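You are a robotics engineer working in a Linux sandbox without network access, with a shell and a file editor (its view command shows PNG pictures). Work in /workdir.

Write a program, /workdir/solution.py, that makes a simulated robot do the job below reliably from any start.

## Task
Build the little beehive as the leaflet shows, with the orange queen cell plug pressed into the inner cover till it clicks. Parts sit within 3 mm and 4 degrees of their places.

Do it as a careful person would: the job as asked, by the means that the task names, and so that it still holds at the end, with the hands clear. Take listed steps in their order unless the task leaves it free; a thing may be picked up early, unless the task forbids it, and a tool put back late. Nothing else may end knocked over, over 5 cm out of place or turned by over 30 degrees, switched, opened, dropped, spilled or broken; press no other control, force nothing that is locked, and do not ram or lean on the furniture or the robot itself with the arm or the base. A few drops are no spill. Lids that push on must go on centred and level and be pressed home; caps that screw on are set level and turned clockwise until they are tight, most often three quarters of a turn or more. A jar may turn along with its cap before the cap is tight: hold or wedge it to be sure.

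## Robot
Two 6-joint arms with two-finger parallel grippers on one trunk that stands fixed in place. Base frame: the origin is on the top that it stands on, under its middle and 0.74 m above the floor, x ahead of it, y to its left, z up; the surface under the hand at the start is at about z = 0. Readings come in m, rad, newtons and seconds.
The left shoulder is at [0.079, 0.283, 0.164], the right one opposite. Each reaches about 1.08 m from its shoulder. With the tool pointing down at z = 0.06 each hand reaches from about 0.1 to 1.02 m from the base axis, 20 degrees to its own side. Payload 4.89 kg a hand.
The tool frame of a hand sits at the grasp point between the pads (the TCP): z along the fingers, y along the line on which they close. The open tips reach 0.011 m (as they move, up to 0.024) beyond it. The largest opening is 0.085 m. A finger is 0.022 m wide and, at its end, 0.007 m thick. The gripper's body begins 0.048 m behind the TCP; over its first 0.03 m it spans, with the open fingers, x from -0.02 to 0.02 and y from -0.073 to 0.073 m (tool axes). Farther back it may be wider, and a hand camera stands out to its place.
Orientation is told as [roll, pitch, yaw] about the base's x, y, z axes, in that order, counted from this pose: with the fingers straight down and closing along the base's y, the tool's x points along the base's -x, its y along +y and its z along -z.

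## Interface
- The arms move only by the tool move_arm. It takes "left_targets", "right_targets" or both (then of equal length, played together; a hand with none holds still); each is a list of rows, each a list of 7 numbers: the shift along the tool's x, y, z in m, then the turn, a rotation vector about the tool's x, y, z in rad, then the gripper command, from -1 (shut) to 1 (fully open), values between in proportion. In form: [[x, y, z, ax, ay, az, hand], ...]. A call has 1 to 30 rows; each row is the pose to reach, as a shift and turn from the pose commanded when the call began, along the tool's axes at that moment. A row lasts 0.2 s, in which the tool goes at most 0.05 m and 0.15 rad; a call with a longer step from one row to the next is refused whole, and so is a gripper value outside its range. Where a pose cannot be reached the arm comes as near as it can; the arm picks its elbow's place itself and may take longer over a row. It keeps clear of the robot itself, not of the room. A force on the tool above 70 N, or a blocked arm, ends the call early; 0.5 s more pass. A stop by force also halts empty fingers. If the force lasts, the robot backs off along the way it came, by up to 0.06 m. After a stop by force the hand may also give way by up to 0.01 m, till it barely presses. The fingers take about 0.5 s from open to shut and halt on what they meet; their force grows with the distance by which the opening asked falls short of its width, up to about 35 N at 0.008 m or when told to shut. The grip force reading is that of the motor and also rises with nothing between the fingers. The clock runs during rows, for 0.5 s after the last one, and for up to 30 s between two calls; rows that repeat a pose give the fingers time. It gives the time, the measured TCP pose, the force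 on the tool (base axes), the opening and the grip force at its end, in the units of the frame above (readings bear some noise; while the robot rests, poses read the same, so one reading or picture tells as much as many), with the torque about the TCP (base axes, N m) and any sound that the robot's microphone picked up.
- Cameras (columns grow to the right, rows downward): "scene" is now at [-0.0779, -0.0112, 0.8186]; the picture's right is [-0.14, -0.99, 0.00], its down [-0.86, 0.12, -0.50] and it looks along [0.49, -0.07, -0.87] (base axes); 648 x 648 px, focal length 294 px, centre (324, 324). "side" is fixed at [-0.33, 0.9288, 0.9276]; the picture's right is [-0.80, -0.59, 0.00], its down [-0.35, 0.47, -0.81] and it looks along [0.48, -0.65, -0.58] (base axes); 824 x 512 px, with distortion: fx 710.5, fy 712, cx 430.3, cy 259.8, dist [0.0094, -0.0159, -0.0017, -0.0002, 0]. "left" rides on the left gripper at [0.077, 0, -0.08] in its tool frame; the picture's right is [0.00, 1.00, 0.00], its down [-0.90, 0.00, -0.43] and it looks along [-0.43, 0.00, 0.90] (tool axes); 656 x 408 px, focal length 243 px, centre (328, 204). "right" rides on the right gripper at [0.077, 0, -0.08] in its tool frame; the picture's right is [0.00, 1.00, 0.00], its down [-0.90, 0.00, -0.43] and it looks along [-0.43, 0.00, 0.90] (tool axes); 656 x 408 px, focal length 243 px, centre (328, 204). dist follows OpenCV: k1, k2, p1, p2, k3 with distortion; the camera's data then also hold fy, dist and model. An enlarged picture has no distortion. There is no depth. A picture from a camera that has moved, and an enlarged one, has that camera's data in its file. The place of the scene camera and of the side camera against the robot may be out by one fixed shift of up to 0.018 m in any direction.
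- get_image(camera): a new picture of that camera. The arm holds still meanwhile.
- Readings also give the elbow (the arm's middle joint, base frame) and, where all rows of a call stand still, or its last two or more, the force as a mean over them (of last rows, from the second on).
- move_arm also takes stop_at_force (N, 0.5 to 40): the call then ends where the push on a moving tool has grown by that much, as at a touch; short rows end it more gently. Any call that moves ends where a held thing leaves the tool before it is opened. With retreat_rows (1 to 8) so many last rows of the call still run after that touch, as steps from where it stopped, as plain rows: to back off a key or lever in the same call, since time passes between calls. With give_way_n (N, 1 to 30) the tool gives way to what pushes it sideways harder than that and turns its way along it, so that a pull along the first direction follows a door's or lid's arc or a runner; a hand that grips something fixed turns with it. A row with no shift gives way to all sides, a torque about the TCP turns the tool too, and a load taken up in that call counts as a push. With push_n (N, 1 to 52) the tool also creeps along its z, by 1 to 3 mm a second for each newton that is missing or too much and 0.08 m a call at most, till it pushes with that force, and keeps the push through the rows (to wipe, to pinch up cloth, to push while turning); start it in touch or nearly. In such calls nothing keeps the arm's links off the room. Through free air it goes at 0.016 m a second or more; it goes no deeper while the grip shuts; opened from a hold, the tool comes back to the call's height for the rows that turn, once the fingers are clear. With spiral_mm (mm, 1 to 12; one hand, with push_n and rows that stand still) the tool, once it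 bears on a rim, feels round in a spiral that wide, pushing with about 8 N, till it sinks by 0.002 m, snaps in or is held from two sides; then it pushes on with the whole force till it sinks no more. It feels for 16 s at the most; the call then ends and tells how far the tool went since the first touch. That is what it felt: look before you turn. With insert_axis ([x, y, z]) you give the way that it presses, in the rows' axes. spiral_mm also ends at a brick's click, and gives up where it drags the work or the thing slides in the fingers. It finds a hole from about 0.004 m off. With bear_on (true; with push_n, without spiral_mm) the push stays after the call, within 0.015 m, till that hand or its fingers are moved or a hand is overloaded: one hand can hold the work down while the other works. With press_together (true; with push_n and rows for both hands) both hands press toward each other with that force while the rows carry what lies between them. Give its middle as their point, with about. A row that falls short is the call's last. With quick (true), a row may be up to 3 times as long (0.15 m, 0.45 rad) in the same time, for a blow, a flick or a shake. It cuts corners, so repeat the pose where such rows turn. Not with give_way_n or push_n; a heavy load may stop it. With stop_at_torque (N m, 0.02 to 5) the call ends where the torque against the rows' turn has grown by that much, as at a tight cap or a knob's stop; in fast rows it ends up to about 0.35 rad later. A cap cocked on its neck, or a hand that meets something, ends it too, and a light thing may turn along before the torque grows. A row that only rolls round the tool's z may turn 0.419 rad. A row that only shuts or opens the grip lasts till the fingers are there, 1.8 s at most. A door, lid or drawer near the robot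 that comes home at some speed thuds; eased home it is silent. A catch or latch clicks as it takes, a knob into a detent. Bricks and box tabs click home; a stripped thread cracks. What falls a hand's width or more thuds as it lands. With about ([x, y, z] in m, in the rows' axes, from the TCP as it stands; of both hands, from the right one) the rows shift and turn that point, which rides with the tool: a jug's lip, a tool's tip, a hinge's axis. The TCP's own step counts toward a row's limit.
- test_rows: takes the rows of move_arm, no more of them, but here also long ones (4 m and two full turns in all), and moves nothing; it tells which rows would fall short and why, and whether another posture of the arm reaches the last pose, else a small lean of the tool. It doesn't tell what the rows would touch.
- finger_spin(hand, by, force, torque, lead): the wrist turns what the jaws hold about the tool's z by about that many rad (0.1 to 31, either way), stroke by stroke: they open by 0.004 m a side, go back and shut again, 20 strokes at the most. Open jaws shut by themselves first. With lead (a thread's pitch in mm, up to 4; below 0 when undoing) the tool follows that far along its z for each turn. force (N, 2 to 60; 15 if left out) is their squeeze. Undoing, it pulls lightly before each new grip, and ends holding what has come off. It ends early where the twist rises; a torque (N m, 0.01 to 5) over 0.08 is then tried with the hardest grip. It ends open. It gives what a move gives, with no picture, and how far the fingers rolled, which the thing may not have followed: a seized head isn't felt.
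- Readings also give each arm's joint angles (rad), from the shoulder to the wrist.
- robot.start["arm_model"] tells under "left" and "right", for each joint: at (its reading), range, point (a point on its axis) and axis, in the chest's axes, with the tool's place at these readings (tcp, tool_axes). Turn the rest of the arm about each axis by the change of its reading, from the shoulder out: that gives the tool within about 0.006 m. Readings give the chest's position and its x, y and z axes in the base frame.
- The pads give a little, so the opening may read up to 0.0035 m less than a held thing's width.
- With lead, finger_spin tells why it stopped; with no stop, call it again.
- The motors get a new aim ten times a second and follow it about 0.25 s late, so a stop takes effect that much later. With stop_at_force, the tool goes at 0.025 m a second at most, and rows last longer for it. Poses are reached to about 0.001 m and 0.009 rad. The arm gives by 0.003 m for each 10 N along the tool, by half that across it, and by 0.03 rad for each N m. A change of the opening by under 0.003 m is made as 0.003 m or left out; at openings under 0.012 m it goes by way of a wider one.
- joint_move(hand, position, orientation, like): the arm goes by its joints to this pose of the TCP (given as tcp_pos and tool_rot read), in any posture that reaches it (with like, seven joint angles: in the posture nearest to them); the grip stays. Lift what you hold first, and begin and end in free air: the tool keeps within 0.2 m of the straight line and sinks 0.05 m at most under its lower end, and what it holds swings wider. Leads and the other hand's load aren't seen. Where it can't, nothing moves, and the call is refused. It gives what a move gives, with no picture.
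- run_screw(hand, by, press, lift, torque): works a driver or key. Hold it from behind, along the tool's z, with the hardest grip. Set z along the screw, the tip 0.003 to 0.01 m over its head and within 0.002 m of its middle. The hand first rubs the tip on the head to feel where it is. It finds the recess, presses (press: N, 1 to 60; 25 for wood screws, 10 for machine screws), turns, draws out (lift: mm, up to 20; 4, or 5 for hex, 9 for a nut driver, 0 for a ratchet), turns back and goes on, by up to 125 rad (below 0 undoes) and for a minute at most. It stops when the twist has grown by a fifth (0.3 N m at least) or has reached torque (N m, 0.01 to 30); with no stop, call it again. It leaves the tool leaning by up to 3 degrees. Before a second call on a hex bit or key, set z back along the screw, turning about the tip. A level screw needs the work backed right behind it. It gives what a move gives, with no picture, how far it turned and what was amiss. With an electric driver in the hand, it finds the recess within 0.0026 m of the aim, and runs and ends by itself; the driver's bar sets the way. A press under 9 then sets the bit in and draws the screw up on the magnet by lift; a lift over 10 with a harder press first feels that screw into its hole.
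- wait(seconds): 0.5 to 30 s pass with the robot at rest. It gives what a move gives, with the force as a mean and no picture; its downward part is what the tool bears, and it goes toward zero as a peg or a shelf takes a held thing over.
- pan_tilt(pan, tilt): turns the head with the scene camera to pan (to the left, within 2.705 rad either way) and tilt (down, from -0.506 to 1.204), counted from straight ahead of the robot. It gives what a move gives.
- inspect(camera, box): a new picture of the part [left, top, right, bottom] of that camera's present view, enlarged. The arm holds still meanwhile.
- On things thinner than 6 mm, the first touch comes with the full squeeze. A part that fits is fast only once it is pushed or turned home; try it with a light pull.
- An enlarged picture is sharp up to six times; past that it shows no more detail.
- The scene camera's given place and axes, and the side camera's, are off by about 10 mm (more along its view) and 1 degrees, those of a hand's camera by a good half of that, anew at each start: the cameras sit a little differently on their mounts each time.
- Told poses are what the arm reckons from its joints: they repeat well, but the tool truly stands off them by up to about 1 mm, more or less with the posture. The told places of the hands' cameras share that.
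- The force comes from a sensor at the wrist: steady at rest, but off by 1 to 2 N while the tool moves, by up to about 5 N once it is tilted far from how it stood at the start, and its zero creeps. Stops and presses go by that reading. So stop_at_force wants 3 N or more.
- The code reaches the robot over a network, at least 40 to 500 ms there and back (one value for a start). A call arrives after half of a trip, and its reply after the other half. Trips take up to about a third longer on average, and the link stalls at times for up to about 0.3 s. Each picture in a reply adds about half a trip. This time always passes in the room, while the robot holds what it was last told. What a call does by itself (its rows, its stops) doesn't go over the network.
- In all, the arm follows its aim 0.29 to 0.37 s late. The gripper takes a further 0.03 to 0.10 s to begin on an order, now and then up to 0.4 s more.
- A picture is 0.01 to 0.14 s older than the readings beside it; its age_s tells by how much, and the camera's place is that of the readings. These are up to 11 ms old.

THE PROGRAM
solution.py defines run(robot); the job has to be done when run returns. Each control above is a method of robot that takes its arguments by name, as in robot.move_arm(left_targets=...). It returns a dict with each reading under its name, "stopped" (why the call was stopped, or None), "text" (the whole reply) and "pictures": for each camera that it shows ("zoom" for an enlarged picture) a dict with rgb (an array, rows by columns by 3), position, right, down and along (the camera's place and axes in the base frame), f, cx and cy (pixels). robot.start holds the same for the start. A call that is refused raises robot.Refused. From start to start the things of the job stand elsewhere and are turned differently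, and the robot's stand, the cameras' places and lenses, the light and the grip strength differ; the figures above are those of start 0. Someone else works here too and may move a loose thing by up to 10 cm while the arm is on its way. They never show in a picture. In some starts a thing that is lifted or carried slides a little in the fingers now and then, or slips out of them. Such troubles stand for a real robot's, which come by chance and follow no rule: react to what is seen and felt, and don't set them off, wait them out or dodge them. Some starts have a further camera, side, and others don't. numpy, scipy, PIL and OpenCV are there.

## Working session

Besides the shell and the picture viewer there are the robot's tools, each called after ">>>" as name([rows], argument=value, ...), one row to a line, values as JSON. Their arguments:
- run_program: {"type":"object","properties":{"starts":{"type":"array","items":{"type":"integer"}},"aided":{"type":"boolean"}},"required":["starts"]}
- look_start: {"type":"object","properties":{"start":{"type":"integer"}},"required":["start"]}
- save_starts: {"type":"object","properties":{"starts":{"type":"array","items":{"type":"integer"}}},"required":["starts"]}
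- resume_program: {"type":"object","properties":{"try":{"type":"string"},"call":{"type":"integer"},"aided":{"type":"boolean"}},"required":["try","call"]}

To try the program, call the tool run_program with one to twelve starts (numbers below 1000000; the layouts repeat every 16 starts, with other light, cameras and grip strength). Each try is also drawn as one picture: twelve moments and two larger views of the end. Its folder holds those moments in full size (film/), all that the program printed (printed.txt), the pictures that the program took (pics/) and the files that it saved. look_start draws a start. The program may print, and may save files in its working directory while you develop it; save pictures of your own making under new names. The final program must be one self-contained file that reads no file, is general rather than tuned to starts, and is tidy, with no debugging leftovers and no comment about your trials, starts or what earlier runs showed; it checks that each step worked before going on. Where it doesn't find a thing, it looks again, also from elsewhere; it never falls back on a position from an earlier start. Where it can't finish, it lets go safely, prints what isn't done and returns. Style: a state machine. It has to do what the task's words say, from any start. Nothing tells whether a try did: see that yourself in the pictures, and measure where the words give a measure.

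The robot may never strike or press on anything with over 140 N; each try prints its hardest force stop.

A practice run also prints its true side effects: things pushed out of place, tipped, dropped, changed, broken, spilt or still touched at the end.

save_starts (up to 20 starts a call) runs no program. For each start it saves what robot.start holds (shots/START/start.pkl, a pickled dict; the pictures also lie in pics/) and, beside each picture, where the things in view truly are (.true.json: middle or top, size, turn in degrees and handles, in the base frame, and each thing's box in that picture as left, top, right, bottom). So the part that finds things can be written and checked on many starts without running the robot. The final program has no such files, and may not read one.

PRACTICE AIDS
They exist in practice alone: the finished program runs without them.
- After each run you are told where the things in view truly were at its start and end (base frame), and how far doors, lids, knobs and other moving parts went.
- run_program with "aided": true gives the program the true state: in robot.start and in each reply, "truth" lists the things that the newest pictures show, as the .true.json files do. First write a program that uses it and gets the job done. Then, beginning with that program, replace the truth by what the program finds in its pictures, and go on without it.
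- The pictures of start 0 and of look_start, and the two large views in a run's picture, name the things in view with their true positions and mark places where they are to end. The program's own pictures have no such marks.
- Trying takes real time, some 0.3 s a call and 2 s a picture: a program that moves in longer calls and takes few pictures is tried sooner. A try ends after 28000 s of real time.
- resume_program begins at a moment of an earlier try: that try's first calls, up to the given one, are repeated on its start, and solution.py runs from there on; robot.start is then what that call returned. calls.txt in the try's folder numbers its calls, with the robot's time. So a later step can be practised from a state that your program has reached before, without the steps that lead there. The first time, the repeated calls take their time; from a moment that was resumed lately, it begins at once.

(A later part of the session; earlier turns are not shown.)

```bash
cd /workdir; cat src/70_grips*
```

```text
# ---------------------------------------------------------------- grips, and choosing among them

Grip = collections.namedtuple('Grip', 'tool width opening release flaw')
Plan = collections.namedtuple('Plan', 'cost arm thing grip')
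X, Y = np.eye(3)[:2]
LEANS = (0, -15, 15, -30, 30, -45, 45, -60, 60)
APPROACH, HOVER, HANDOVER = 0.07, 0.172, 3.0
PLUG_PROUD = 0.008


def pinches(rims, inward, across, width, depth, play=10, release=7, leans=LEANS, flaw=0.0):
    """Grips that close along `across` and reach inward from points on a part's rim; the first point is the best.

    Sizes are in mm and leans in degrees. Each finger stands off by `play` on its way in and by `release` on its way out.
    """
    axes = pose(rotation=np.c_[np.cross(across, inward), across, inward])
    grips = []
    for rim, lean, flip in itertools.product(np.array(rims, float), leans, (0, math.pi)):
        reach = (depth / 2 - 11 * abs(math.sin(lean * DEG))) / math.cos(lean * DEG) * MM - tip_of(width * MM)
        tool = shift(*(rim + inward * depth / 2) * MM) @ axes @ turn(y=lean * DEG) @ shift(z=reach) @ turn(z=flip)
        grips.append(Grip(tool, width * MM, (width + 2 * play) * MM, (width + 2 * release) * MM,
                          flaw + np.linalg.norm(rim - rims[0]) / 45 + abs(lean) / 45))
    return grips


def board_grips(kind):
    half = SHAPES[kind].high[0] / MM
    along, few = [x for x in (0, -20, 20, -40, 40, -80, 80) if abs(x) < half], (0, -35, 35)
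    grips = pinches([(x, 0, BOARD_HEIGHT) for x in along], -UP, Y, 8, 36)
    grips += pinches([(x, 0, BOARD_HEIGHT) for x in along], -UP, Y, 8, 20, play=4, leans=few, flaw=1.5)
    grips += pinches([(x, 0, 0) for x in (0, -40, 40)], UP, Y, 8, 24, leans=few, flaw=1)
    for side in (-1, 1):
        grips += pinches([(side * half, 0, z) for z in (60, 25, 90)], -side * X, Y, 8, 22, leans=few, flaw=1)
        if kind != 'side board':
            grips += pinches([(x, 4 * side, 114) for x in (0, -40, 40)], -side * Y, X, 16, 7, 4, 4, (0,), flaw=2)
    return grips


def hanging_grips(kind):
    """Grips for the parts that hang by a top bar."""
    frame, few = kind == 'frame', (0, -35, 35)
    grips = []
    for depth, flaw in ((30, 0), (24, 0.2)) if frame else ((20, 0),):
        grips += pinches([(0, y, FRAME_HEIGHT) for y in (0, -20, 20, -40, 40)], -UP, X, 22, depth, 6, 3, flaw=flaw)
    width = 16 if frame else 30
    grips += pinches([(0, y, 0) for y in (0, -35, 35)], UP, X, width, 22, leans=few, flaw=1)
    for side in (-1, 1):
        grips += pinches([(0, side * 60, z) for z in (50, 22)], -side * Y, X, width, 22, leans=few, flaw=1)
        if frame:
            grips += pinches([(11 * side, y, 94) for y in (0, -30, 30)], -side * X, UP, 12, 7.5, 6, 6, (0, -12, 12), flaw=2)
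            grips += pinches([(8 * side, y, 4) for y in (0, -30, 30)], -side * X, UP, 8, 5, 6, 6, (0,), flaw=3)
        else:
            grips += pinches([(15 * side, y, 38) for y in (0, -25, 25)], -side * X, UP, 76, 11, 4, 4, (0,), flaw=2)
        grips += [grip for end in (-1, 1) for grip in pinches([(11 * side, 71 * end, 94)], -side * X, UP, 12, 19, 6, 6, (0,), flaw=3)]
    return grips


def cover_grips():
    grips = []
    for angle in np.arange(12) * math.pi / 12:
        across = math.cos(angle) * X + math.sin(angle) * Y
        grips += pinches([(0, 0, KNOB_TOP)], -UP, across, 22, 14, leans=(0, -15, 15, -30, 30))
    for side in (-1, 1):
        grips += pinches([(x, 79 * side, 9) for x in (0, -50, 50)], -side * Y, UP, 6, 15, leans=(0, -30, 30), flaw=1)
        grips += pinches([(109 * side, y, 9) for y in (0, -40, 40)], -side * X, UP, 6, 22, leans=(0, -30, 30), flaw=2)
    return grips


def roof_grips():
    grips = pinches([(x, 0, HANDLE_TOP) for x in (0, -12, 12)], -UP, Y, 18, 18, leans=LEANS[:7])
    grips += pinches([(0, 0, HANDLE_TOP)], -UP, X, 70, 18, 7, 7, LEANS[:5], flaw=1)
    for side in (-1, 1):
        grips += pinches([(x, 86 * side, 0) for x in (0, -50, 50)], UP, Y, 6, 30, leans=(0, -30, 30), flaw=1)
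        grips += pinches([(116 * side, y, 0) for y in (0, -40, 40)], UP, X, 6, 30, leans=(0, -30, 30), flaw=1.5)
    return grips


def plug_grips():
    """Pinches across the head, and across the stem for a plug that has to change hands."""
    grips = []
    for height, width, slants, flaw in ((37, 22, (45, 30, 60, 15, 0, 68, 75, 82, 90), 0), (14, 9.5, (90, 120, 150, 180), 5)):
        for roll, slant, flip in itertools.product(np.arange(8) * math.pi / 4, slants, (0, math.pi)):
            tool = (shift(z=height * MM) @ turn(z=roll) @ turn(y=math.pi - slant * DEG)
                    @ shift(z=5.5 * MM - tip_of(width * MM)) @ turn(z=flip))
            grips.append(Grip(tool, width * MM, (width + 18) * MM, (width + 12) * MM, flaw + abs(slant - slants[0]) / 60))
    return grips


GRIPS = {**{kind: board_grips(kind) for kind in ('vent board', 'side board', 'entrance board')},
         'frame': hanging_grips('frame'), 'feeder': hanging_grips('feeder'),
         'cover': cover_grips(), 'roof': roof_grips(), 'plug': plug_grips()}


def way_in(tool):
    return np.array([tool @ shift(z=-APPROACH * share) for share in (1, 0.5, 0.2, 0)])


def way_down(kind, seat, held_at):
    """Tool poses from the hover down to where a part is let go, and on along the hand's way out."""
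    tool = shift(z=PLUG_PROUD * (kind == 'plug')) @ seat @ held_at
    drop = HOVER - seat[2, 3] - PLUG_PROUD * (kind == 'plug')
    return np.array([shift(z=drop * share) @ tool for share in (1, 0.5, 0.15)] + list(way_in(tool)[::-1]))


class Planner:
    """Chooses hands, grips and handovers. It avoids tool poses at which something has gone wrong."""

    def __init__(self, room, random):
        self.room, self.random, self.mishaps = room, random, []

    def tightness(self, arm, tools, opening, skip=(), other=None, give=0.004):
        """A cost for leading a hand through some poses: the less room, the higher. Loose things may give a little."""
        joints = joints_for(arm.hand, tools)
        if not (np.isfinite(joints).all() and np.abs(joints - joints[0]).max() < 1.2):
            return math.inf
        upper, rest, hand, arms = self.room.slack(arm.hand, joints, opening, None, skip, other).min(axis=0)
        if min(upper, rest, hand + give, arms - 0.003) < 0:
            return math.inf
        if other is None and SIDES[arm.hand] * tools[0][1, 3] < 0:
            if next(arm.other.refuges(whole_arm(arm.hand, joints[[0, -1]], opening)), None) is None:
                return math.inf
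        leeway = np.minimum(joints - JOINT_LOW, JOINT_HIGH - joints).min()
        repeats = sum(min(1.0, 0.08 / (3 * distance + angle / 4 + 1e-3)) for culprit, mishap in self.mishaps if culprit is arm
                      for distance, angle in [apart(mishap, tools[-1])])
        return (np.interp(hand, (-0.004, 0, 0.001, 0.003), (6, 1, 0.2, 0)) + np.interp(min(upper, rest), (0, 0.015), (0.5, 0))
                + np.interp(leeway, (0, 0.12), (0.5, 0)) + repeats)

    def picking(self, arm, thing, grip):
        tool = thing.where @ grip.tool
        if arm.other.load is thing:
            giver = whole_arm(arm.other.hand, arm.other.joints, arm.other.grip.release)
            return self.tightness(arm, way_in(tool), grip.opening, other=giver)
        cost = self.tightness(arm, way_in(tool), grip.opening)
        if cost < math.inf:
            cost += self.tightness(arm, [shift(z=rise) @ tool for rise in (0.025, 0.05)], grip.width, skip=[thing])
        return cost

    def seating(self, arm, thing, grip, seat):
        way = way_down(thing.kind, seat, grip.tool)
        cost = self.tightness(arm, way[:4], grip.width, [thing], give=0)
        return max(cost, self.tightness(arm, way[3:], grip.release, [thing], give=0.001)) if cost < math.inf else cost

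    def placing(self, arm, thing, grip, seats):
        """The cost of seating a thing that is held by a grip, and the best of the seats."""
        joints = joints_for(arm.hand, seats @ grip.tool)
        options = [(0.3 * np.linalg.norm((row - REST)[3:] * JOINT_LEVER[3:]), seat) for row, seat in zip(joints, seats) if np.isfinite(row).all()]
        return cheapest(options, functools.partial(self.seating, arm, thing, grip)) or (math.inf, None)

    def burden(self, thing):
        """A cost for a thing that lies under another."""
        lifted = np.array([surface_balls(thing.shape, shift(z=rise) @ thing.where) for rise in (0.008, 0.016, 0.028, 0.04)])
        racks = [other for other in self.room.things if other.kind in RACKS]
        return np.interp(self.room.gaps(lifted, [thing] + racks).min(), (-0.003, -0.001), (8, 0))

    def takers(self, kind, grip):
        """The grips by which the other hand could take a thing that one hand holds by this grip."""
        def solid(opening):
            return np.vstack([hand_balls(round(opening / MM))[::2], rod((0, 0, -0.15), (0, 0, -0.25), 0.06)])

        giver = balls_at(grip.tool[None], solid(grip.release))[0]
        return [taker for taker in GRIPS[kind]
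                if gap_between(balls_at(way_in(taker.tool)[::3], solid(taker.opening)), giver).min() > 0.006]

    def onward(self, thing, seats):
        """A function that tells what it costs to get a thing from a hand's grip to its seat, through other hands if need be."""
        known = {}

        def direct(arm, grip):
            if (arm, id(grip)) not in known:
                known[arm, id(grip)] = self.placing(arm, thing, grip, seats)[0]
            return known[arm, id(grip)]

        def cost(arm, grip, handovers=True):
            if direct(arm, grip) < math.inf or not handovers:
                return direct(arm, grip)
            after = cheapest([(taker.flaw, taker) for taker in self.takers(thing.kind, grip)], functools.partial(direct, arm.other))
            return HANDOVER + min(after[0] if after else math.inf, HANDOVER + 2)

        return cost

    def pick(self, things, arms, seats, preference):
        """The best way to take one of some things that are alike; None if no hand can take any."""
        onward, options = self.onward(things[0], seats), []
        for thing in things:
            grips, base = GRIPS[thing.kind], self.burden(thing) + preference(thing)
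            for arm in arms:
                joints = joints_for(arm.hand, thing.where @ np.array([grip.tool for grip in grips]))
                effort = 0.3 * np.linalg.norm((joints - REST) * JOINT_LEVER, axis=1) + 7 * max(0, -SIDES[arm.hand] * thing.middle[1])
                options += [(base + grip.flaw + cost, arm, thing, grip) for grip, cost in zip(grips, effort) if np.isfinite(cost)]
        for handovers in (False, True):
            def surcharge(arm, thing, grip):
                cost = self.picking(arm, thing, grip)
                return cost + onward(arm, grip, handovers) if cost < math.inf else cost

            choice = cheapest(options, surcharge)
            if choice and (handovers or choice[0] - preference(choice[2]) < 2 * HANDOVER):
                return Plan(*choice)
        return None

    def meeting(self, giver, seats):
        """Joints at which a hand can offer its load to the other; None if there are none."""
        thing, taker, count = giver.load, giver.other, 6000
        places = self.random.uniform((0.28, -0.2, 0.3), (0.52, 0.2, 0.48), (count, 3))
        poses = from_twist(np.c_[places, Rotation.random(count, self.random).as_rotvec()]) @ shift(*-thing.shape.middle)
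        offers = joints_for(giver.hand, poses @ giver.grip.tool)
        poses, offers = poses[np.isfinite(offers[:, 0])], offers[np.isfinite(offers[:, 0])]
        lever = (poses[:, :3, :3] @ (thing.shape.middle - apply(giver.grip.tool, (0, 0, 0.015))))
        strain = 8 * np.linalg.norm(lever[:, :2], axis=1) + 4 * np.maximum(0, lever[:, 2]) + np.linalg.norm((offers - REST) * JOINT_LEVER, axis=1)
        onward = self.onward(thing, seats)

        @functools.cache
        def offering(k):
            spare = self.room.slack(giver.hand, offers[k], giver.width, giver.load_balls, [thing])[0]
            return whole_arm(giver.hand, offers[k], giver.grip.release) if (spare >= (0, 0.01, 0.04, 0.04)).all() else None

        def surcharge(grip, choices):
            efforts = strain + np.linalg.norm((joints_for(taker.hand, poses @ grip.tool) - REST) * JOINT_LEVER, axis=1)
            for k in np.argsort(efforts)[:min(12, np.isfinite(efforts).sum())]:
                if offering(k) is not None and self.tightness(taker, way_in(poses[k] @ grip.tool), grip.opening, skip=[thing], other=offering(k)) < 0.4:
                    choices.append(offers[k])
                    return 0.5 * efforts[k] + onward(taker, grip)
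            return math.inf

        choice = cheapest([(grip.flaw, grip, []) for grip in self.takers(thing.kind, giver.grip)], surcharge)
        return choice[2][0] if choice else None
```

```bash
cd /workdir; cat src/30_body* src/50_room* src/55_arms*
```

```text
# ---------------------------------------------------------------- the robot's body
# Joint vectors leave out the arm's dummy third joint. Functions take whole batches of them.

SIDES = {'left': 1, 'right': -1}
OTHER = {'left': 'right', 'right': 'left'}
BASE_X, BASE_Y, SHOULDER_Z = 0.06, 0.42, 0.164
UPPER_ARM, FOREARM, WRIST_ASIDE, WRIST_AHEAD, TOOL_LENGTH = 0.425, 0.392, 0.134, 0.1, 0.242
JOINT_LOW = np.array([-2.2, -1.55, 0.3, -1.05, 0.35, -2.93])
JOINT_HIGH = np.array([1.5, 1.85, 2.78, 4.65, 2.79, 2.93])
JOINT_LEVER = np.array([0.6, 0.6, 0.45, 0.3, 0.3, 0.12])
WIDEST, PAD_LENGTH = 0.085, 0.0375
FINGERS_DOWN = pose(rotation=np.diag([-1.0, 1.0, -1.0]))
CAMERA = pose((0.077, 0, -0.08), np.array([[0, -0.9026, -0.4304], [1, 0, 0], [0, -0.4304, 0.9026]]))


def links(hand, joints):
    """The poses of an arm's six links; the last is the tool's."""
    side, q = SIDES[hand], np.atleast_2d(joints).T
    shoulder = shift(BASE_X, side * BASE_Y, SHOULDER_Z) @ turns(2, -side * q[0])
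    upper = shoulder @ turns(1, q[1])
    fore = upper @ shift(z=UPPER_ARM) @ turns(1, q[2])
    wrist = fore @ shift(z=FOREARM) @ turns(1, -q[3])
    flange = wrist @ shift(WRIST_AHEAD, -side * WRIST_ASIDE) @ turns(0, side * (q[4] - math.pi / 2))
    return shoulder, upper, fore, wrist, flange, flange @ turns(2, side * q[5]) @ shift(z=-TOOL_LENGTH) @ FINGERS_DOWN


def joints_for(hand, tools):
    """The elbow-up joints for tool poses; NaN where there are none."""
    side, tools = SIDES[hand], np.reshape(tools, (-1, 4, 4))
    x, y, z = (tools[:, :3, 3] - TOOL_LENGTH * tools[:, :3, 2] - (BASE_X, side * BASE_Y, SHOULDER_Z)).T
    with np.errstate(invalid='ignore'):
        ahead = np.sqrt(x * x + y * y - WRIST_ASIDE ** 2)
        pan = np.arctan2(y, x) + side * np.arctan2(WRIST_ASIDE, ahead)
        rest = turns(2, -pan) @ tools @ FINGERS_DOWN
        pitch = np.arctan2(rest[:, 0, 2], rest[:, 2, 2])
        roll, spin = -np.arcsin(rest[:, 1, 2]), np.arctan2(rest[:, 1, 0], rest[:, 1, 1])
        ahead, z = ahead - WRIST_AHEAD * np.cos(pitch), z + WRIST_AHEAD * np.sin(pitch)
        elbow = np.arccos((ahead ** 2 + z ** 2 - UPPER_ARM ** 2 - FOREARM ** 2) / (2 * UPPER_ARM * FOREARM))
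        lift = np.arctan2(ahead, z) - np.arctan2(FOREARM * np.sin(elbow), UPPER_ARM + FOREARM * np.cos(elbow))
        joints = np.c_[-side * pan, lift, elbow, lift + elbow - pitch, math.pi / 2 + side * roll, side * spin]
        joints[~((joints >= JOINT_LOW) & (joints <= JOINT_HIGH)).all(axis=1)] = np.nan
    return joints


def wrist_reach(joints):
    """How far the wrist is ahead of the shoulder's upright axis, near which the arm would swing wildly."""
    _, lift, elbow, wrist = joints.T[:4]
    return UPPER_ARM * np.sin(lift) + FOREARM * np.sin(lift + elbow) + WRIST_AHEAD * np.cos(lift + elbow - wrist)


def tip_of(opening):
    """How far the fingertips reach beyond the TCP."""
    return math.sqrt(0.0575 ** 2 - (opening / 2 - 0.0055) ** 2) - 0.033


def rod(start, end, radius, spacing=0.8):
    """Balls (x, y, z, radius) in a row."""
    count = math.ceil(np.linalg.norm(np.subtract(end, start)) / (spacing * radius)) + 1
    return np.c_[np.linspace(start, end, count), np.full(count, radius)]


MAST = np.vstack([rod((0, 0, 0), (0, 0, 0.06), 0.055), rod((-0.08, 0, 0.09), (0.045, 0, 0.09), 0.034),
                  rod((-0.005, 0, 0.11), (-0.165, 0, 0.82), 0.024)])


@functools.cache
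def arm_balls(hand):
    """Balls that wrap each link but the tool, in that link's frame."""
    y = -SIDES[hand]
    return (np.vstack([rod((0, 0, -0.13), (0, 0, 0.02), 0.068), rod((0, 0.04 * y, 0), (0, 0.16 * y, 0), 0.064, 0.4)]),
            rod((0, 0.138 * y, 0), (0, 0.138 * y, 0.42), 0.058),
            np.vstack([rod((0, 0.01 * y, 0), (0, 0.15 * y, 0), 0.068), rod((0, 0.007 * y, 0.06), (0, 0.007 * y, 0.36), 0.048)]),
            np.vstack([rod((0, -0.015 * y, 0), (0, 0.1 * y, 0), 0.048), rod((-0.015, 0.134 * y, 0), (0.07, 0.134 * y, 0), 0.048)]),
            rod((0, 0, 0.02), (0, 0, -0.09), 0.048))


@functools.cache
def hand_balls(opening_mm):
    """Balls that wrap the gripper and its camera, in the tool's frame."""
    half, tip = opening_mm * MM / 2, tip_of(opening_mm * MM)
    knuckle, joint = (0.056 + 0.15 * half, -0.064 - 0.5 * half), (half + 0.0255, tip - 0.051)
    balls = [rod((0, 0, -0.13), (0, 0, -0.1), 0.042), rod((-0.043, 0, -0.112), (-0.043, 0, -0.096), 0.019),
             rod((0.045, 0, -0.114), (0.081, 0, -0.098), 0.02)]
    for y in (-1, 1):
        balls.append(rod((0, y * (half + 0.007), tip - 0.012), (0, y * (half + 0.007), tip - 0.028), 0.0066, 1.3))
        balls.append(rod((-0.007, y * 0.009, -0.059), (0.007, y * 0.009, -0.059), 0.011, 1.5))
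        for x in np.linspace(-0.0075, 0.0075, 3):
            balls.append(rod((x, y * (half + 0.0037), tip - 0.0032), (x, y * (half + 0.0037), tip - 0.034), 0.0037, 1.8))
        for x in (-0.007, 0.007):
            balls.append(rod((x, y * (half + 0.009), tip - 0.037), (x, y * joint[0], joint[1]), 0.007, 1.5))
            balls.append(rod((x, y * joint[0], joint[1] - 0.01), (x, y * knuckle[0], knuckle[1]), 0.009, 1.6))
        for x in (-0.012, 0.012):
            balls.append(rod((x, y * (half + 0.0075), tip - 0.046), (x, y * 0.0132, -0.065), 0.008, 1.8))
    return np.vstack(balls)


def balls_at(frames, balls):
    """Balls carried by a batch of poses, as an array of batch x ball x (x, y, z, radius)."""
    placed = np.empty((len(frames), len(balls), 4))
    placed[..., :3] = balls[:, :3] @ frames[:, :3, :3].transpose(0, 2, 1) + frames[:, None, :3, 3]
    placed[..., 3] = balls[:, 3]
    return placed


def body_balls(hand, joints, opening):
    """One array of balls for each link of an arm."""
    return [balls_at(frames, balls) for frames, balls
            in zip(links(hand, joints), arm_balls(hand) + (hand_balls(round(opening / MM)),))]


def gap_between(first, second, far=0.06):
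    """The least gap between two sets of balls, for each member of a batch; wide gaps are told as `far`."""
    def near(balls, others):
        others = others.reshape(-1, 4)
        low, high = (others[:, :3] - others[:, 3:]).min(axis=0, initial=9), (others[:, :3] + others[:, 3:]).max(axis=0, initial=-9)
        beyond = np.maximum(low - balls[..., :3], balls[..., :3] - high).max(axis=-1) - balls[..., 3]
        return balls[..., np.atleast_2d(beyond < far).any(axis=0), :]

    second = near(second, first)
    first = near(first, second)
    squares = ((first[..., :3] ** 2).sum(axis=-1)[..., None] + (second[..., :3] ** 2).sum(axis=-1)[..., None, :]
               - 2 * first[..., :3] @ np.swapaxes(second[..., :3], -1, -2))
    return (np.sqrt(np.maximum(squares, 0)) - first[..., 3, None] - second[..., None, :, 3]).min(axis=(-1, -2), initial=far)


def meets_balls(eye, rays, reach, balls):
    """Which rays from the eye meet a ball before they have gone so far."""
    offsets = balls[:, :3] - eye
    along = np.float32(rays) @ np.float32(offsets.T)
    grazing = np.sqrt(np.float32(np.maximum(0, (offsets ** 2).sum(axis=1) - balls[:, 3] ** 2)))
    return ((along > grazing) & (along < np.reshape(reach, (-1, 1)))).any(axis=1)


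# ---------------------------------------------------------------- free space, and routes through it

LINK_PADDING = (0.0, 0.027, 0.014, 0.012, 0.01, 0.0)
BACK_WALL, RAIL_TOP, OVER_ALL_PARTS = 0.82, 0.48, 0.17


def solid_balls(hand, joints, opening):
    """The balls of each link, grown to what the link really pushes aside."""
    return [balls + (0, 0, 0, padding) for balls, padding in zip(body_balls(hand, joints, opening), LINK_PADDING)]


def whole_arm(hand, joints, opening):
    return np.concatenate(solid_balls(hand, joints, opening), axis=1).reshape(-1, 4)


def surface_balls(shape, where):
    """Balls without a radius that stand for the surface of a shape."""
    corners = np.vstack([piece.corners[::1 + len(piece.corners) // 16] for piece in shape.pieces])
    points = np.vstack([corners, shape.edge_points[:80], shape.face_points[:50]])
    return np.c_[apply(where, points), np.zeros(len(points))]


class Room:
    """The things on the table and the walls round it. While some are not found, all below `level` counts as taken."""

    def __init__(self):
        self.things = []
        self.level = 0.0
        self.side_walls = (-0.5, 0.5)
        self.least_pan = dict.fromkeys(SIDES, JOINT_LOW[0])

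    def all_but(self, *left_out):
        return [thing for thing in self.things if thing not in left_out]

    def gaps(self, balls, skip=(), far=0.045):
        """How far each of some balls stays from the things; wide gaps are told as `far`."""
        flat, things = balls.reshape(-1, 4), self.all_but(*skip)
        gaps = np.full(len(flat), far)
        low = np.flatnonzero(flat[:, 2] - flat[:, 3] < max([thing.corners[:, 2].max() for thing in things], default=0) + far)
        for thing in things:
            near = low[np.linalg.norm(flat[low, :3] - thing.middle, axis=1) - flat[low, 3] < thing.shape.radius + far]
            if len(near):
                gaps[near] = np.minimum(gaps[near], thing.shape.gaps(apply(inverse(thing.where), flat[near, :3]), flat[near, 3], far))
        return gaps.reshape(balls.shape[:-1])

    def _wall_gap(self, balls):
        x, y, z, radius = np.moveaxis(balls, -1, 0)
        sideways = np.minimum(y - self.side_walls[0], self.side_walls[1] - y) + np.interp(x, (0.1, 0.3), (0.08, 0))
        return (np.minimum(BACK_WALL - x, np.maximum(sideways, np.minimum(z - RAIL_TOP, 0.65 - x))) - radius).min(axis=-1)

    def slack(self, hand, joints, opening, load=None, skip=(), other=None):
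        """The room to spare for a batch of joints, in four columns.

        They tell it for the upper arm, for the rest of the arm, for the hand and its load (balls in the
        tool's frame) among the things, and toward the balls of the other arm.
        """
        joints = np.atleast_2d(joints)
        base, upper, fore, wrist, flange, gripper = solid_balls(hand, joints, opening)
        carried = np.zeros((len(joints), 0, 4)) if load is None else balls_at(links(hand, joints)[-1], load)
        moving = np.concatenate([upper, fore, wrist, flange, gripper, carried], axis=1)
        if other is None:
            other = rod(*[(BASE_X, -SIDES[hand] * BASE_Y, z) for z in (0, SHOULDER_Z)], 0.09)
        elbow, palm = upper.shape[1], moving.shape[1] - gripper.shape[1] - carried.shape[1]
        gaps = self.gaps(moving, skip)
        gaps[:, elbow:] = np.minimum(gaps, moving[..., 2] - moving[..., 3] - self.level)[:, elbow:]
        padded = np.concatenate([gripper, carried + (0, 0, 0, 0.015)], axis=1)
        rest = [gaps[:, elbow:palm].min(axis=1) - 0.008, self._wall_gap(moving[:, elbow:]), wrist_reach(joints) - 0.06,
                gap_between(np.concatenate([flange, padded], axis=1), np.concatenate([base, upper], axis=1)) - 0.002,
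                gap_between(padded[:, padded[0, :, 3] != 0.042], fore) - 0.004, gap_between(moving, MAST) - 0.008]
        return np.c_[np.minimum(gaps[:, :elbow].min(axis=1) - 0.002, 0.1 * (joints[:, 0] - self.least_pan[hand])),
                     np.min(rest, axis=0), gaps[:, palm:].min(axis=1), gap_between(moving, other)]

    def route(self, hand, start, goal, opening, margin, random, load=None, skip=(), other=None):
        """Joint vectors that lead to the goal, over the tops of the parts if possible; None if none is found."""
        def spare(joints):
            return self.slack(hand, joints, opening, load, skip, other) - (0, margin - 0.01, margin, min(margin, 0.02))

        ends = np.array([start, goal])
        at_ends = spare(ends)
        if at_ends[1, 3] < min(0.002 - min(margin, 0.02), at_ends[0, 3]):
            return None
        lacking = np.maximum(0, (0.001, 0.001, 0.004, 0.002) - at_ends)

        def free(joints):
            travel = np.abs(joints[:, None] - ends) @ JOINT_LEVER
            allowed = np.maximum(0, lacking - travel[..., None] * (0, 0.02, 0.1, 0.1)).max(axis=1)
            return (spare(joints) + allowed >= 0).all(axis=1)

        def passable(first, second):
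            count = 2 + int(np.abs(second - first) @ JOINT_LEVER / 0.02)
            way = np.linspace(first, second, count + 1)[1:-1]
            return all(free(way[k::3]).all() for k in range(min(3, len(way))))

        tools = links(hand, ends)[-1]
        front = np.vstack([hand_balls(round(opening / MM))] + ([] if load is None else [load]))
        rises = np.maximum(0, OVER_ALL_PARTS - (balls_at(tools, front) @ (0, 0, 1, -1)).min(axis=1))
        raised = joints_for(hand, [shift(z=rise + extra) @ tool for extra in (0, 0.06, 0.15) for tool, rise in zip(tools, rises)])
        nodes = np.vstack([ends, raised[np.isfinite(raised).all(axis=1)]])
        closed = set()
        for count, scatter in ((0, 0), (60, 0.3), (120, 0.7), (200, 0.5)):
            blends = random.random((count, 1))
            extra = start + blends * (goal - start) + random.normal(size=(count, 6)) * scatter * (1, 1, 1, 1, 0.6, 1)
            extra = np.clip(extra, JOINT_LOW + 0.1, JOINT_HIGH - 0.1)
            nodes = np.vstack([nodes, extra[free(extra)]]) if count else nodes
            costs = np.linalg.norm((nodes[:, None] - nodes) * JOINT_LEVER, axis=2) + 0.05
            places = links(hand, nodes)[-1][:, :3, 3]
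            for end, rise in enumerate(rises):
                sideways = np.linalg.norm(places[:, :2] - places[end, :2], axis=1)
                costs[end] = costs[:, end] = costs[end] + min(rise / 0.03, 1) * np.minimum(10 * sideways, 0.6)
            verdicts = dict.fromkeys(closed, False)
            for _ in range(70):
                for first, second in closed:
                    costs[first, second] = costs[second, first] = np.inf
                before = dijkstra(costs, indices=1, return_predecessors=True)[1]
                if before[0] < 0:
                    break
                path = [0]
                while path[-1] != 1:
                    path.append(before[path[-1]])
                for leg in itertools.pairwise(path):
                    if leg not in verdicts:
                        verdicts[leg] = passable(*nodes[list(leg)])
                    if not verdicts[leg]:
                        closed.add(leg)
                        break
                else:
                    return nodes[path[1:]]
        return None

    def unhidden(self, eye, points):
        """Which points no thing hides from the eye."""
        seen = np.ones(len(points), bool)
        for thing in self.things:
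            back = inverse(thing.where)
            seen &= ~thing.shape.hides(apply(back, eye), apply(back, points), -1.5 * MM)
        return seen


# ---------------------------------------------------------------- moving an arm

STRIDE, TOUCH = 0.042, 6
REST = np.array([0.1, -0.4, 1.6, 1.2, math.pi / 2, 0])
SPARE_POSTURES = np.array([(pan, lift, elbow, lift + elbow - pitch, math.pi / 2, 0) for pan in (0.1, 0.5, -0.4, -0.9, -1.4)
                           for lift, elbow, pitch in ((-0.4, 1.6, 0), (-0.45, 1.3, -0.9))])


class Setback(Exception):
    """A step has not gone as planned."""


class Arm:
    """An arm with its camera. `load` is the thing in its fingers and `hold` that thing's pose in the tool's frame."""

    def __init__(self, robot, hand, readings, room, random):
        self.robot, self.hand, self.readings, self.room, self.random = robot, hand, readings, room, random
        self.camera = Camera(hand, robot.start['pictures'][hand])
        self.opening = WIDEST
        self.other = self.load = self.hold = self.grip = None

    @property
    def tool(self):
        rotation = Rotation.from_euler('xyz', self.readings[self.hand + '_tool_rot']).as_matrix()
        return pose(self.readings[self.hand + '_tcp_pos'], rotation) @ FINGERS_DOWN

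    @property
    def joints(self):
        return np.delete(self.readings[self.hand + '_joint angles'], 2)

    @property
    def width(self):
        return float(np.clip(self.readings[self.hand + '_width'], 0, WIDEST))

    @property
    def balls(self):
        return whole_arm(self.hand, self.joints, self.width)

    @property
    def heard_click(self):
        return any(word in (self.readings.get('heard') or '') for word in ('snap', 'click'))

    @property
    def load_balls(self):
        return surface_balls(self.load.shape, self.hold) if self.load else None

    def take_readings(self, reply):
        """Notes a reply, and where the things in both hands now are."""
        self.readings.update({'heard': None, **reply})
        for arm in (self, self.other):
            if arm.load and arm.width < min(0.002, arm.grip.width / 3):
                lost, arm.load = arm.load, None
                if arm.other.load is not lost:
                    self.room.things.remove(lost)
                raise Setback(f'the {lost.kind} has slipped out of the {arm.hand} hand')
            if arm.load:
                arm.load.where = arm.tool @ arm.hold

    def settle(self):
        self.take_readings(self.robot.wait(seconds=0.5))

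    def _send(self, rows, **guard):
        rows = [[*map(float, row), self.opening / (WIDEST / 2) - 1] for row in rows]
        reply = self.robot.move_arm(**{self.hand + '_targets': rows}, **guard)
        self.take_readings(reply)
        if reply['stopped'] and 'as much as was asked' not in reply['stopped']:
            self.settle()
            raise Setback(reply['stopped'])
        return bool(reply['stopped'])

    def follow(self, tools, **guard):
        """Leads the tool through poses that lie close together; tells whether a touch has ended the move."""
        tools = list(tools)
        while tools:
            tools[:1] = between(self.tool, tools[0], STRIDE)
            back = inverse(self.tool)
            rows = [twist(back @ tool) for tool in tools[:30]]
            rows = list(itertools.takewhile(lambda row: np.linalg.norm(row[3:]) < 1.5, rows))
            if self._send(rows, **guard):
                return True
            distance, angle = apart(self.tool, tools[len(rows) - 1])
            if distance > 0.02 or angle > 0.08:
                raise Setback(f'the {self.hand} hand did not get where it was sent')
            del tools[:len(rows)]
        return False

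    def line(self, goal, stride=STRIDE, **guard):
        return self.follow(between(self.tool, goal, stride), **guard)

    def set_opening(self, opening):
        self.opening = opening
        self._send(np.zeros((2, 6)))

    def travel(self, goal, opening=None):
        """Goes to a joint vector by a free route; tells whether there is one."""
        opening = self.opening if opening is None else opening
        for margin in (0.03 if self.load else 0.02, 0.01):
            route = self.room.route(self.hand, self.joints, goal, max(self.width, opening), margin, self.random,
                                    self.load_balls, [self.load], self.other.balls)
            if route is not None:
                break
        else:
            return False
        tools = []
        for start, end in itertools.pairwise([self.joints, *route]):
            way = links(self.hand, np.linspace(start, end, 41))[-1]
            most = np.max([apart(first, second) for first, second in itertools.pairwise(way)], axis=0)
            count = max(1, math.ceil(40 * max(most / (STRIDE, 0.13))))
            tools += list(links(self.hand, np.linspace(start, end, count + 1)[[*range(1, count + 1), count]])[-1])
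        self.opening = opening
        self.follow(tools)
        return True

    def rest(self):
        """Folds the arm up, out of the scene camera's way."""
        return any(self.travel(REST + (pan, 0, 0, 0, 0, 0), None if self.load else WIDEST) for pan in (0, 0.15, 0.3))

    def refuges(self, balls):
        """The spare postures that keep this arm clear of some balls."""
        postures = np.concatenate(solid_balls(self.hand, SPARE_POSTURES, WIDEST), axis=1)
        postures = SPARE_POSTURES[gap_between(postures, balls) > 0.026]
        return (joints for joints in postures if (self.room.slack(self.hand, joints, WIDEST)[0, :3] > (0, 0.015, 0.035)).all())

    def make_way(self, goal):
        """Goes to the refuge that lies farthest from the other arm's straight way to a joint vector."""
        way = [whole_arm(self.other.hand, joints, WIDEST) for joints in np.linspace(self.other.joints, goal, 6)]
        refuges = sorted(self.refuges(way[-1]), key=lambda joints: -sum(
            gap_between(whole_arm(self.hand, joints, WIDEST)[None], balls, 0.15)[0] for balls in way))
        return any(self.travel(joints, WIDEST) for joints in refuges[:2])


def rest_both(arms):
    """Folds both arms up; one that is hemmed in by the other waits for it."""
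    waiting = [arm for arm in arms.values() if not arm.rest()]
    return all([arm.rest() for arm in waiting])


def cheapest(options, surcharge, patience=40):
    """Of (cost, ...) tuples, the one that is cheapest with its surcharge, which is only worked out where it may matter."""
    best, misses = (math.inf,), 0
    for cost, *rest in sorted(options, key=lambda option: option[0]):
        if cost >= best[0] or misses > patience * max(1, best[0] - cost):
            break
        cost += surcharge(*rest)
        best, misses = ((cost, *rest), 0) if cost < best[0] else (best, misses + 1)
    return best if len(best) > 1 else None
```

```bash
cd /workdir; cat src/60_eyes* src/65_survey*
```

```text
# ---------------------------------------------------------------- taking pictures from good places


def samples(*things):
    """Points spread over the surfaces of things."""
    return np.vstack([apply(thing.where, thing.shape.face_points[:60]) for thing in things])


class Eyes:
    """The three cameras."""

    def __init__(self, robot, arms, room, random):
        self.robot, self.arms, self.room, self.random = robot, arms, room, random
        self.scene = Camera('scene', robot.start['pictures']['scene'])
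        self.cameras = [self.scene] + [arm.camera for arm in arms.values()]
        for camera in self.cameras:
            self.view(camera).learn_colour_cast()

    def view(self, camera, picture=None):
        """A picture as taken just now; without one, just what the camera would have in its field."""
        told = told_pose(camera.first_picture) if camera is self.scene else self.arms[camera.name].tool @ CAMERA
        body = [balls[0] for arm in self.arms.values() for balls in body_balls(arm.hand, arm.joints, arm.width)]
        return View(camera, picture or camera.first_picture, told, np.vstack(body + [MAST]))

    def take(self, camera, points=None, margin=0.02):
        """A new picture, enlarged as far as it still shows the points with a margin round them."""
        field = self.view(camera)
        if points is not None:
            pixels, local = field.project(points)
            border = margin * field.focal / np.maximum(local[:, 2:], 0.02)
            low, high = np.clip([(pixels - border).min(axis=0), (pixels + border).max(axis=0)], 0, field.size)
            half = max(1 / 6, *((high - low) / field.size)) * field.size / 2
            if half[0] < 0.42 * field.size[0]:
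                middle = np.clip((low + high) / 2, half, field.size - half)
                box = [int(round(value)) for value in (*(middle - half), *(middle + half))]
                return self.view(camera, self.robot.inspect(camera=camera.name, box=box)['pictures']['zoom'])
        return self.view(camera, self.robot.get_image(camera=camera.name)['pictures'][camera.name])

    def views_of(self, points, margin=0.02):
        """New pictures from each camera that has a fair share of the points in sight."""
        self.arms['left'].settle()
        fields = [self.view(camera) for camera in self.cameras]
        return [self.take(field.camera, points, margin) for field in fields
                if (field.shows(points) & self.room.unhidden(field.where[:3, 3], points)).mean() > 0.06]

    def _vantages(self, target, distances, count=2500):
        """Random poses of a hand whose camera has the target a little above the middle of its picture."""
        bearing, roll = self.random.uniform(-math.pi, math.pi, (2, count))
        steepness = self.random.uniform(8 * DEG, 65 * DEG, count)
        cameras = shift(*target) @ turns(2, bearing) @ turns(0, math.pi - steepness) @ turns(2, roll)
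        cameras[:, :3, 3] -= cameras[:, :3, 2] * self.random.uniform(*distances, (count, 1))
        return cameras @ turn(x=-9 * DEG) @ inverse(CAMERA)

    def go_and_see(self, arm, points, dislike, distances=(0.27, 0.36), clear_of=None, in_the_way=None):
        """Takes a hand to where its camera sees the points well; tells whether it found a place.

        `dislike` gives a cost for a batch of camera poses. The arm keeps away from the balls `clear_of`
        and looks past the balls `in_the_way`; both are the other arm as it stands if left out.
        """
        present = arm.other.balls
        clear_of = present if clear_of is None else np.vstack([clear_of, present])
        in_the_way = present if in_the_way is None else in_the_way
        joints = joints_for(arm.hand, self._vantages((points.min(axis=0) + points.max(axis=0)) / 2, distances))
        joints = np.vstack([arm.joints, SPARE_POSTURES, joints[((joints > JOINT_LOW + 0.1) & (joints < JOINT_HIGH - 0.1)).all(axis=1)]])
        tools = links(arm.hand, joints)[-1]
        crowded = gap_between(balls_at(tools, rod((0, 0, -0.01), (0, 0, -0.25), 0.04, 2)), clear_of[clear_of[:, 3] > 0.015]) < 0.04
        costs = (dislike(tools @ CAMERA) + 0.4 * np.linalg.norm((joints - arm.joints) * JOINT_LEVER, axis=1)
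                 + 0.3 * np.linalg.norm((joints - REST) * JOINT_LEVER, axis=1) + 0.25 * (np.arange(len(joints)) > 0))
        fingers = hand_balls(round(WIDEST / MM))

        @functools.cache
        def surcharge(k):
            spare = self.room.slack(arm.hand, joints[k], WIDEST, other=clear_of)[0]
            if (spare < (0, 0.015, 0.035, 0.021)).any():
                return math.inf
            body = np.vstack([balls_at(tools[k:k + 1], fingers)[0], in_the_way])
            field = View(arm.camera, arm.camera.first_picture, tools[k] @ CAMERA, body)
            seen = field.shows(points) & self.room.unhidden(field.where[:3, 3], points)
            too_far = max(0.0, np.linalg.norm(points.mean(axis=0) - field.where[:3, 3]) - distances[1])
            return 3 * max(0.0, 1 - seen.mean() / 0.45) + 4 * too_far + np.interp(spare[3], (0.02, 0.04), (3, 0))

        options = {k: (cost, k) for k, cost in enumerate(costs) if not crowded[k]}
        for _ in range(4):
            choice = cheapest(options.values(), surcharge, 15)
            if choice is None:
                break
            if choice[1] == 0 and arm.opening == WIDEST or arm.travel(joints[choice[1]], WIDEST):
                return True
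            del options[choice[1]]
        return False


def likeness(earlier):
    """A dislike for camera poses that are close to those of some earlier views."""
    def dislike(cameras):
        gaps = [np.linalg.norm(cameras[:, :3, 3] - view.told[:3, 3], axis=1) / 0.2
                + 0.4 * np.linalg.norm(cameras[:, :3, 0] - view.told[:3, 0], axis=1) for view in earlier]
        return 2 * np.maximum(0, 1.6 - np.min(gaps + [np.full(len(cameras), 1.6)], axis=0))
    return dislike


def askance(target, axis):
    """A dislike for camera poses that do not see the target along an axis, from either side."""
    return lambda cameras: 2 * (1 - np.abs(unit(cameras[:, :3, 3] - target) @ axis))


# ---------------------------------------------------------------- keeping track of where things are

TABLE_CORNERS = np.array(list(itertools.product((0.0, 0.75), (-0.65, 0.65), (0.0, 0.2))))
LIKELY, GOOD, SURE = 0.56, 0.66, 0.78
SNUG = np.array([0.0007, 0.0007, 0.0003, 0.004, 0.004, 0.008])
SEARCH_ORDER = ('leaflet', 'roof', 'feeder', 'side board', 'entrance board', 'vent board', 'cover', 'frame', 'plug')


def convincing(agreement, least):
    """Whether enough edges agree; the better the colours agree, the fewer are needed."""
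    return agreement.shown > 0.25 and agreement.edges > np.interp(agreement.colours, (0.15, 0.25, 0.7, 0.9), (SURE, least, least, least - 0.08))


def squared_up(plug):
    """The same pose of a plug, rolled about its own axis till its x axis points up or, if it stands, ahead."""
    row = 2 if abs(plug[2, 2]) < 0.8 else 0
    return plug @ turn(z=math.atan2(plug[row, 1], plug[row, 0]))


def better(*fits):
    return max((fit for fit in fits if fit[0]), key=lambda fit: fit[1].score)


def by_its_landing_board(floor, views):
    """The pose of the hive floor, turned end for end if the views show its landing board at the other end."""
    return max((floor.where, floor.where @ turn(z=math.pi)), key=lambda where: Agreement(floor.at(where), views, []).score)


def by_its_hole(cover, views, others):
    """The pose of a cover, turned end for end if the views show its dark hole at the other end."""
    evidence = 0.0
    for view in views:
        height = COVER_TOP if apply(inverse(cover.where), view.where[:3, 3])[2] > 0 else 0
        for end in (1, -1):
            spots = np.array([(end * HOLE_X + x, y, height) for x, y in ((0, 0), (0, 16), (0, -16))]) * MM
            if view.in_sight(cover.shape, cover.where, spots, others).all():
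                columns, rows = np.round(view.project(apply(cover.where, spots))[0]).astype(int).T
                middle, *beside = view.tones[rows, columns].mean(axis=1)
                evidence += end * (np.clip(min(beside) - middle, 0, 0.5) - 0.2)
    return cover.where if evidence >= 0 else cover.where @ turn(z=math.pi)


class Surveyor:
    """Finds the hive and the loose things, and measures them again when asked."""

    def __init__(self, eyes, arms, room, random):
        self.eyes, self.arms, self.room, self.random = eyes, arms, room, random
        self.hive = None

    def get_bearings(self):
        """Finds the hive and uses it to learn how the cameras sit; gives the views that this took."""
        self.room.level = 0.15
        self.room.least_pan = {hand: min(arm.joints[0], REST[0]) - 0.005 for hand, arm in self.arms.items()}
        self._find_hive()
        y = self.hive.middle[1]
        self.room.side_walls = (min(y - 0.66, -0.5), max(y + 0.66, 0.5))
        views = []
        for arm in self.arms.values():
            views += self._calibrate_hand(arm, np.array([0.03, 0.03, 0.03, 0.03, 0.03, 0.05]) * LEVEL / (30 if views else 1))
        self.arms['left'].settle()
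        if not calibrate(self.eyes.scene, [self.eyes.take(self.eyes.scene, self.hive.corners)], self.hive, np.full(6, 1e-5), self.random):
            raise Setback('the scene camera does not show the hive where the hands saw it')
        return views

    def _find_hive(self):
        rest_both(self.arms)
        self.arms['left'].settle()
        views = [self.eyes.take(self.eyes.scene, TABLE_CORNERS)]
        leaflet = find('leaflet', views, [], self.random)[0]
        self.room.things = [leaflet] if leaflet else []
        for arm in [None, *self.arms.values()] * 2:
            if arm and self.eyes.go_and_see(arm, np.array([[0.3, 0, 0.05], [0.5, 0, 0.05]]), likeness(views), (0.4, 0.5)):
                arm.settle()
                views.append(self.eyes.take(arm.camera))
                views[-1].learn_colour_cast()
            self.hive, agreement = find('floor', views[-1:], self.room.things, self.random)
            if self.hive and agreement.edges > 0.45 and agreement.colours > 0.3:
                self.room.things.append(self.hive)
                return
        raise Setback('the hive floor is not to be seen')

    def _calibrate_hand(self, arm, spread):
        views = []
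        for wanted in (5, 7, 9):
            for _ in range(wanted - len(views)):
                if self.eyes.go_and_see(arm, samples(self.hive), likeness(views), (0.29, 0.36)):
                    arm.settle()
                    views.append(self.eyes.take(arm.camera))
                    views[-1].learn_colour_cast()
            if calibrate(arm.camera, views[-6:], self.hive, spread, self.random) >= 4:
                self.hive.where = by_its_landing_board(self.hive, views)
                arm.rest()
                return views
        raise Setback(f'the pictures of the {arm.hand} hand do not agree on the hive')

    def survey(self, kinds, views=()):
        """Accounts for the hive and for loose things of these kinds, looking again wherever one is in doubt."""
        wanted, views = collections.Counter([*kinds, 'leaflet']), list(views)
        rest_both(self.arms)
        self.arms['left'].settle()
        middle = self.hive.middle[1]
        for side in (1, -1):
            region = np.array(list(itertools.product((0.02, 0.62), (middle - side * 0.1, middle + side * 0.5), (0, 0.12))))
            views.append(self.eyes.take(self.eyes.scene, region))
        for arm in self.arms.values():
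            views += self._look_at(np.array([0.27, middle + SIDES[arm.hand] * 0.25, 0.04]), 0.18, views, arm)
        self.locate_hive(views)
        for _ in range(6):
            doubts = self._take_stock(wanted, views)
            if not doubts:
                break
            for spot, radius in doubts[:2]:
                views += self._look_at(spot, radius, views)
        self._add_racks()
        self.room.level, self.room.least_pan = 0.0, dict.fromkeys(SIDES, JOINT_LOW[0])

    def _look_at(self, spot, radius, earlier, arm=None):
        """New views of a ball, from a place where no camera has been yet."""
        points = spot + radius * self.random.uniform(-1, 1, (60, 3)) * (1, 1, 0.3)
        points[:, 2] = np.maximum(points[:, 2], 0.005)
        arms = sorted(self.arms.values(), key=lambda arm: -SIDES[arm.hand] * spot[1] + self.random.normal() * 0.08)
        for arm in [arm] if arm else arms:
            if not arm.load and self.eyes.go_and_see(arm, points, likeness(earlier), (0.22 + radius / 2, 0.32 + radius / 2)):
                arm.settle()
                return [self.eyes.take(arm.camera, points, 0.06)]
        return []

    def _loose(self):
        loads = [arm.load for arm in self.arms.values()]
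        return [thing for thing in self.room.all_but(self.hive, *loads) if thing.kind not in RACKS]

    def _take_stock(self, wanted, views):
        """Checks the known things and searches for the missing ones; gives balls in which to look for those still missing."""
        rejected = self._weed(views)
        for fallen in (False, True):
            for kind in SEARCH_ORDER:
                for _ in range(wanted[kind] - sum(thing.kind == kind for thing in self.room.things)):
                    thing, agreement = find(kind, views, self.room.things, self.random, fallen and kind != 'leaflet')
                    if thing and agreement.score > 0:
                        self.room.things.append(thing)
            rejected = self._weed(views)
            if wanted <= collections.Counter(['leaflet'] + [thing.kind for thing in self.room.things]):
                return []
        return [(thing.middle, thing.shape.radius + 0.03) for thing in rejected[:1]] + [(self._least_seen_spot(views), 0.15)]

    def _weed(self, views):
        """Fits the loose things to the views, and takes those out of the room that the views do not bear out."""
        rejected = []
        for thing in self._loose():
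            others = self.room.all_but(thing)
            near = [view for view in views if view.shows(samples(thing)).mean() > 0.2]
            adjust([(thing, near, *freedom(thing.kind, 0.005))], (0.003, 0.002), others)
            if not convincing(Agreement(thing, near, others), 0.4 if thing.kind == 'leaflet' else LIKELY):
                self.room.things.remove(thing)
                rejected.append(thing)
            elif thing.kind == 'cover':
                thing.where = by_its_hole(thing, near, others)
        return rejected

    def _least_seen_spot(self, views):
        spots = self.random.uniform((0.0, -0.5, 0.01), (0.68, 0.5, 0.01), (600, 3)) + (0, self.hive.middle[1], 0)
        spots = spots[self.room.gaps(np.c_[spots, np.zeros(len(spots))]) > 0.005]
        sharpness = sum((view.shows(spots) & self.room.unhidden(view.where[:3, 3], spots))
                        * view.focal / np.linalg.norm(spots - view.where[:3, 3], axis=1) for view in views)
        return spots[np.argmin(sharpness)]

    def _add_racks(self):
        """The racks have the table's colour, so they are placed by the parts that stand in them."""
        for rack, kinds in RACKS.items():
            standing = [thing for thing in self._loose() if thing.kind in kinds and thing.where[2, 2] > 0.95 and thing.where[2, 3] < 0.015]
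            feet = np.array([thing.where[:2, 3] for thing in standing])
            if len(standing) == len(kinds) and np.ptp(feet, axis=0).max() < 0.16 and all(thing.kind != rack for thing in self.room.things):
                self.room.things.append(Thing(rack, shift(*feet.mean(axis=0)) @ turn(z=yaw_of(standing[0].where))))

    def locate_hive(self, views):
        """Measures the hive anew, searching round its last place if it is no longer there."""
        others = self.room.all_but(self.hive)
        views = [view for view in views if view.shows(samples(self.hive)).mean() > 0.15]
        fit, agreement = best_fit(self.hive, [self.hive.where], views, others, *freedom('floor', 0.003))
        for reach in (0.012, 0.05):
            if agreement.edges < GOOD:
                fit, agreement = refind(fit, views, others, *freedom('floor', reach), self.random)
        if not convincing(agreement, LIKELY):
            raise Setback('the hive is not where it was')
        self.hive.where = fit.where

    def measure(self, thing, views, pivot, spread, seat=None):
        """Measures a thing anew: near its last pose first, then farther and farther from it.

        If it ought to sit in a seat, any other pose has to agree clearly better with the views to be believed.
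        """
        others, loose = self.room.all_but(thing), thing in self._loose()
        fit, agreement = refind(thing, views, others, pivot, spread, self.random)
        if seat is not None:
            seated = best_fit(thing, [seat], views, others, pivot, SNUG)
            fit, agreement = seated if seated[1].edges > max(GOOD, agreement.edges - 0.08) else (fit, agreement)
        for wider in (2, 4):
            if agreement.edges < SURE:
                fit, agreement = better((fit, agreement), refind(fit, views, others, pivot, wider * spread, self.random))
        for fallen in (False, True):
            if agreement.edges < SURE and loose:
                fit, agreement = better((fit, agreement), find(thing.kind, views, others, self.random, fallen))
        if not convincing(agreement, GOOD if loose else LIKELY):
            if loose:
                self.room.things.remove(thing)
            raise Setback(f'the {thing.kind} is not where it was')
        thing.where = by_its_hole(fit, views, others) if thing.kind == 'cover' else fit.where

    def measure_hold(self, arm, views):
        """Measures how far a load has slid and swung between the pads."""
        round_grip = arm.load.kind in ('cover', 'plug')
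        spread = np.array([0.008, 0.0007, 0.008, 0.012, 0.1, 0.06 if round_grip else 0.012])
        self.measure(arm.load, views, inverse(arm.hold) @ shift(z=0.012), spread)
        arm.hold = inverse(arm.tool) @ arm.load.where
```

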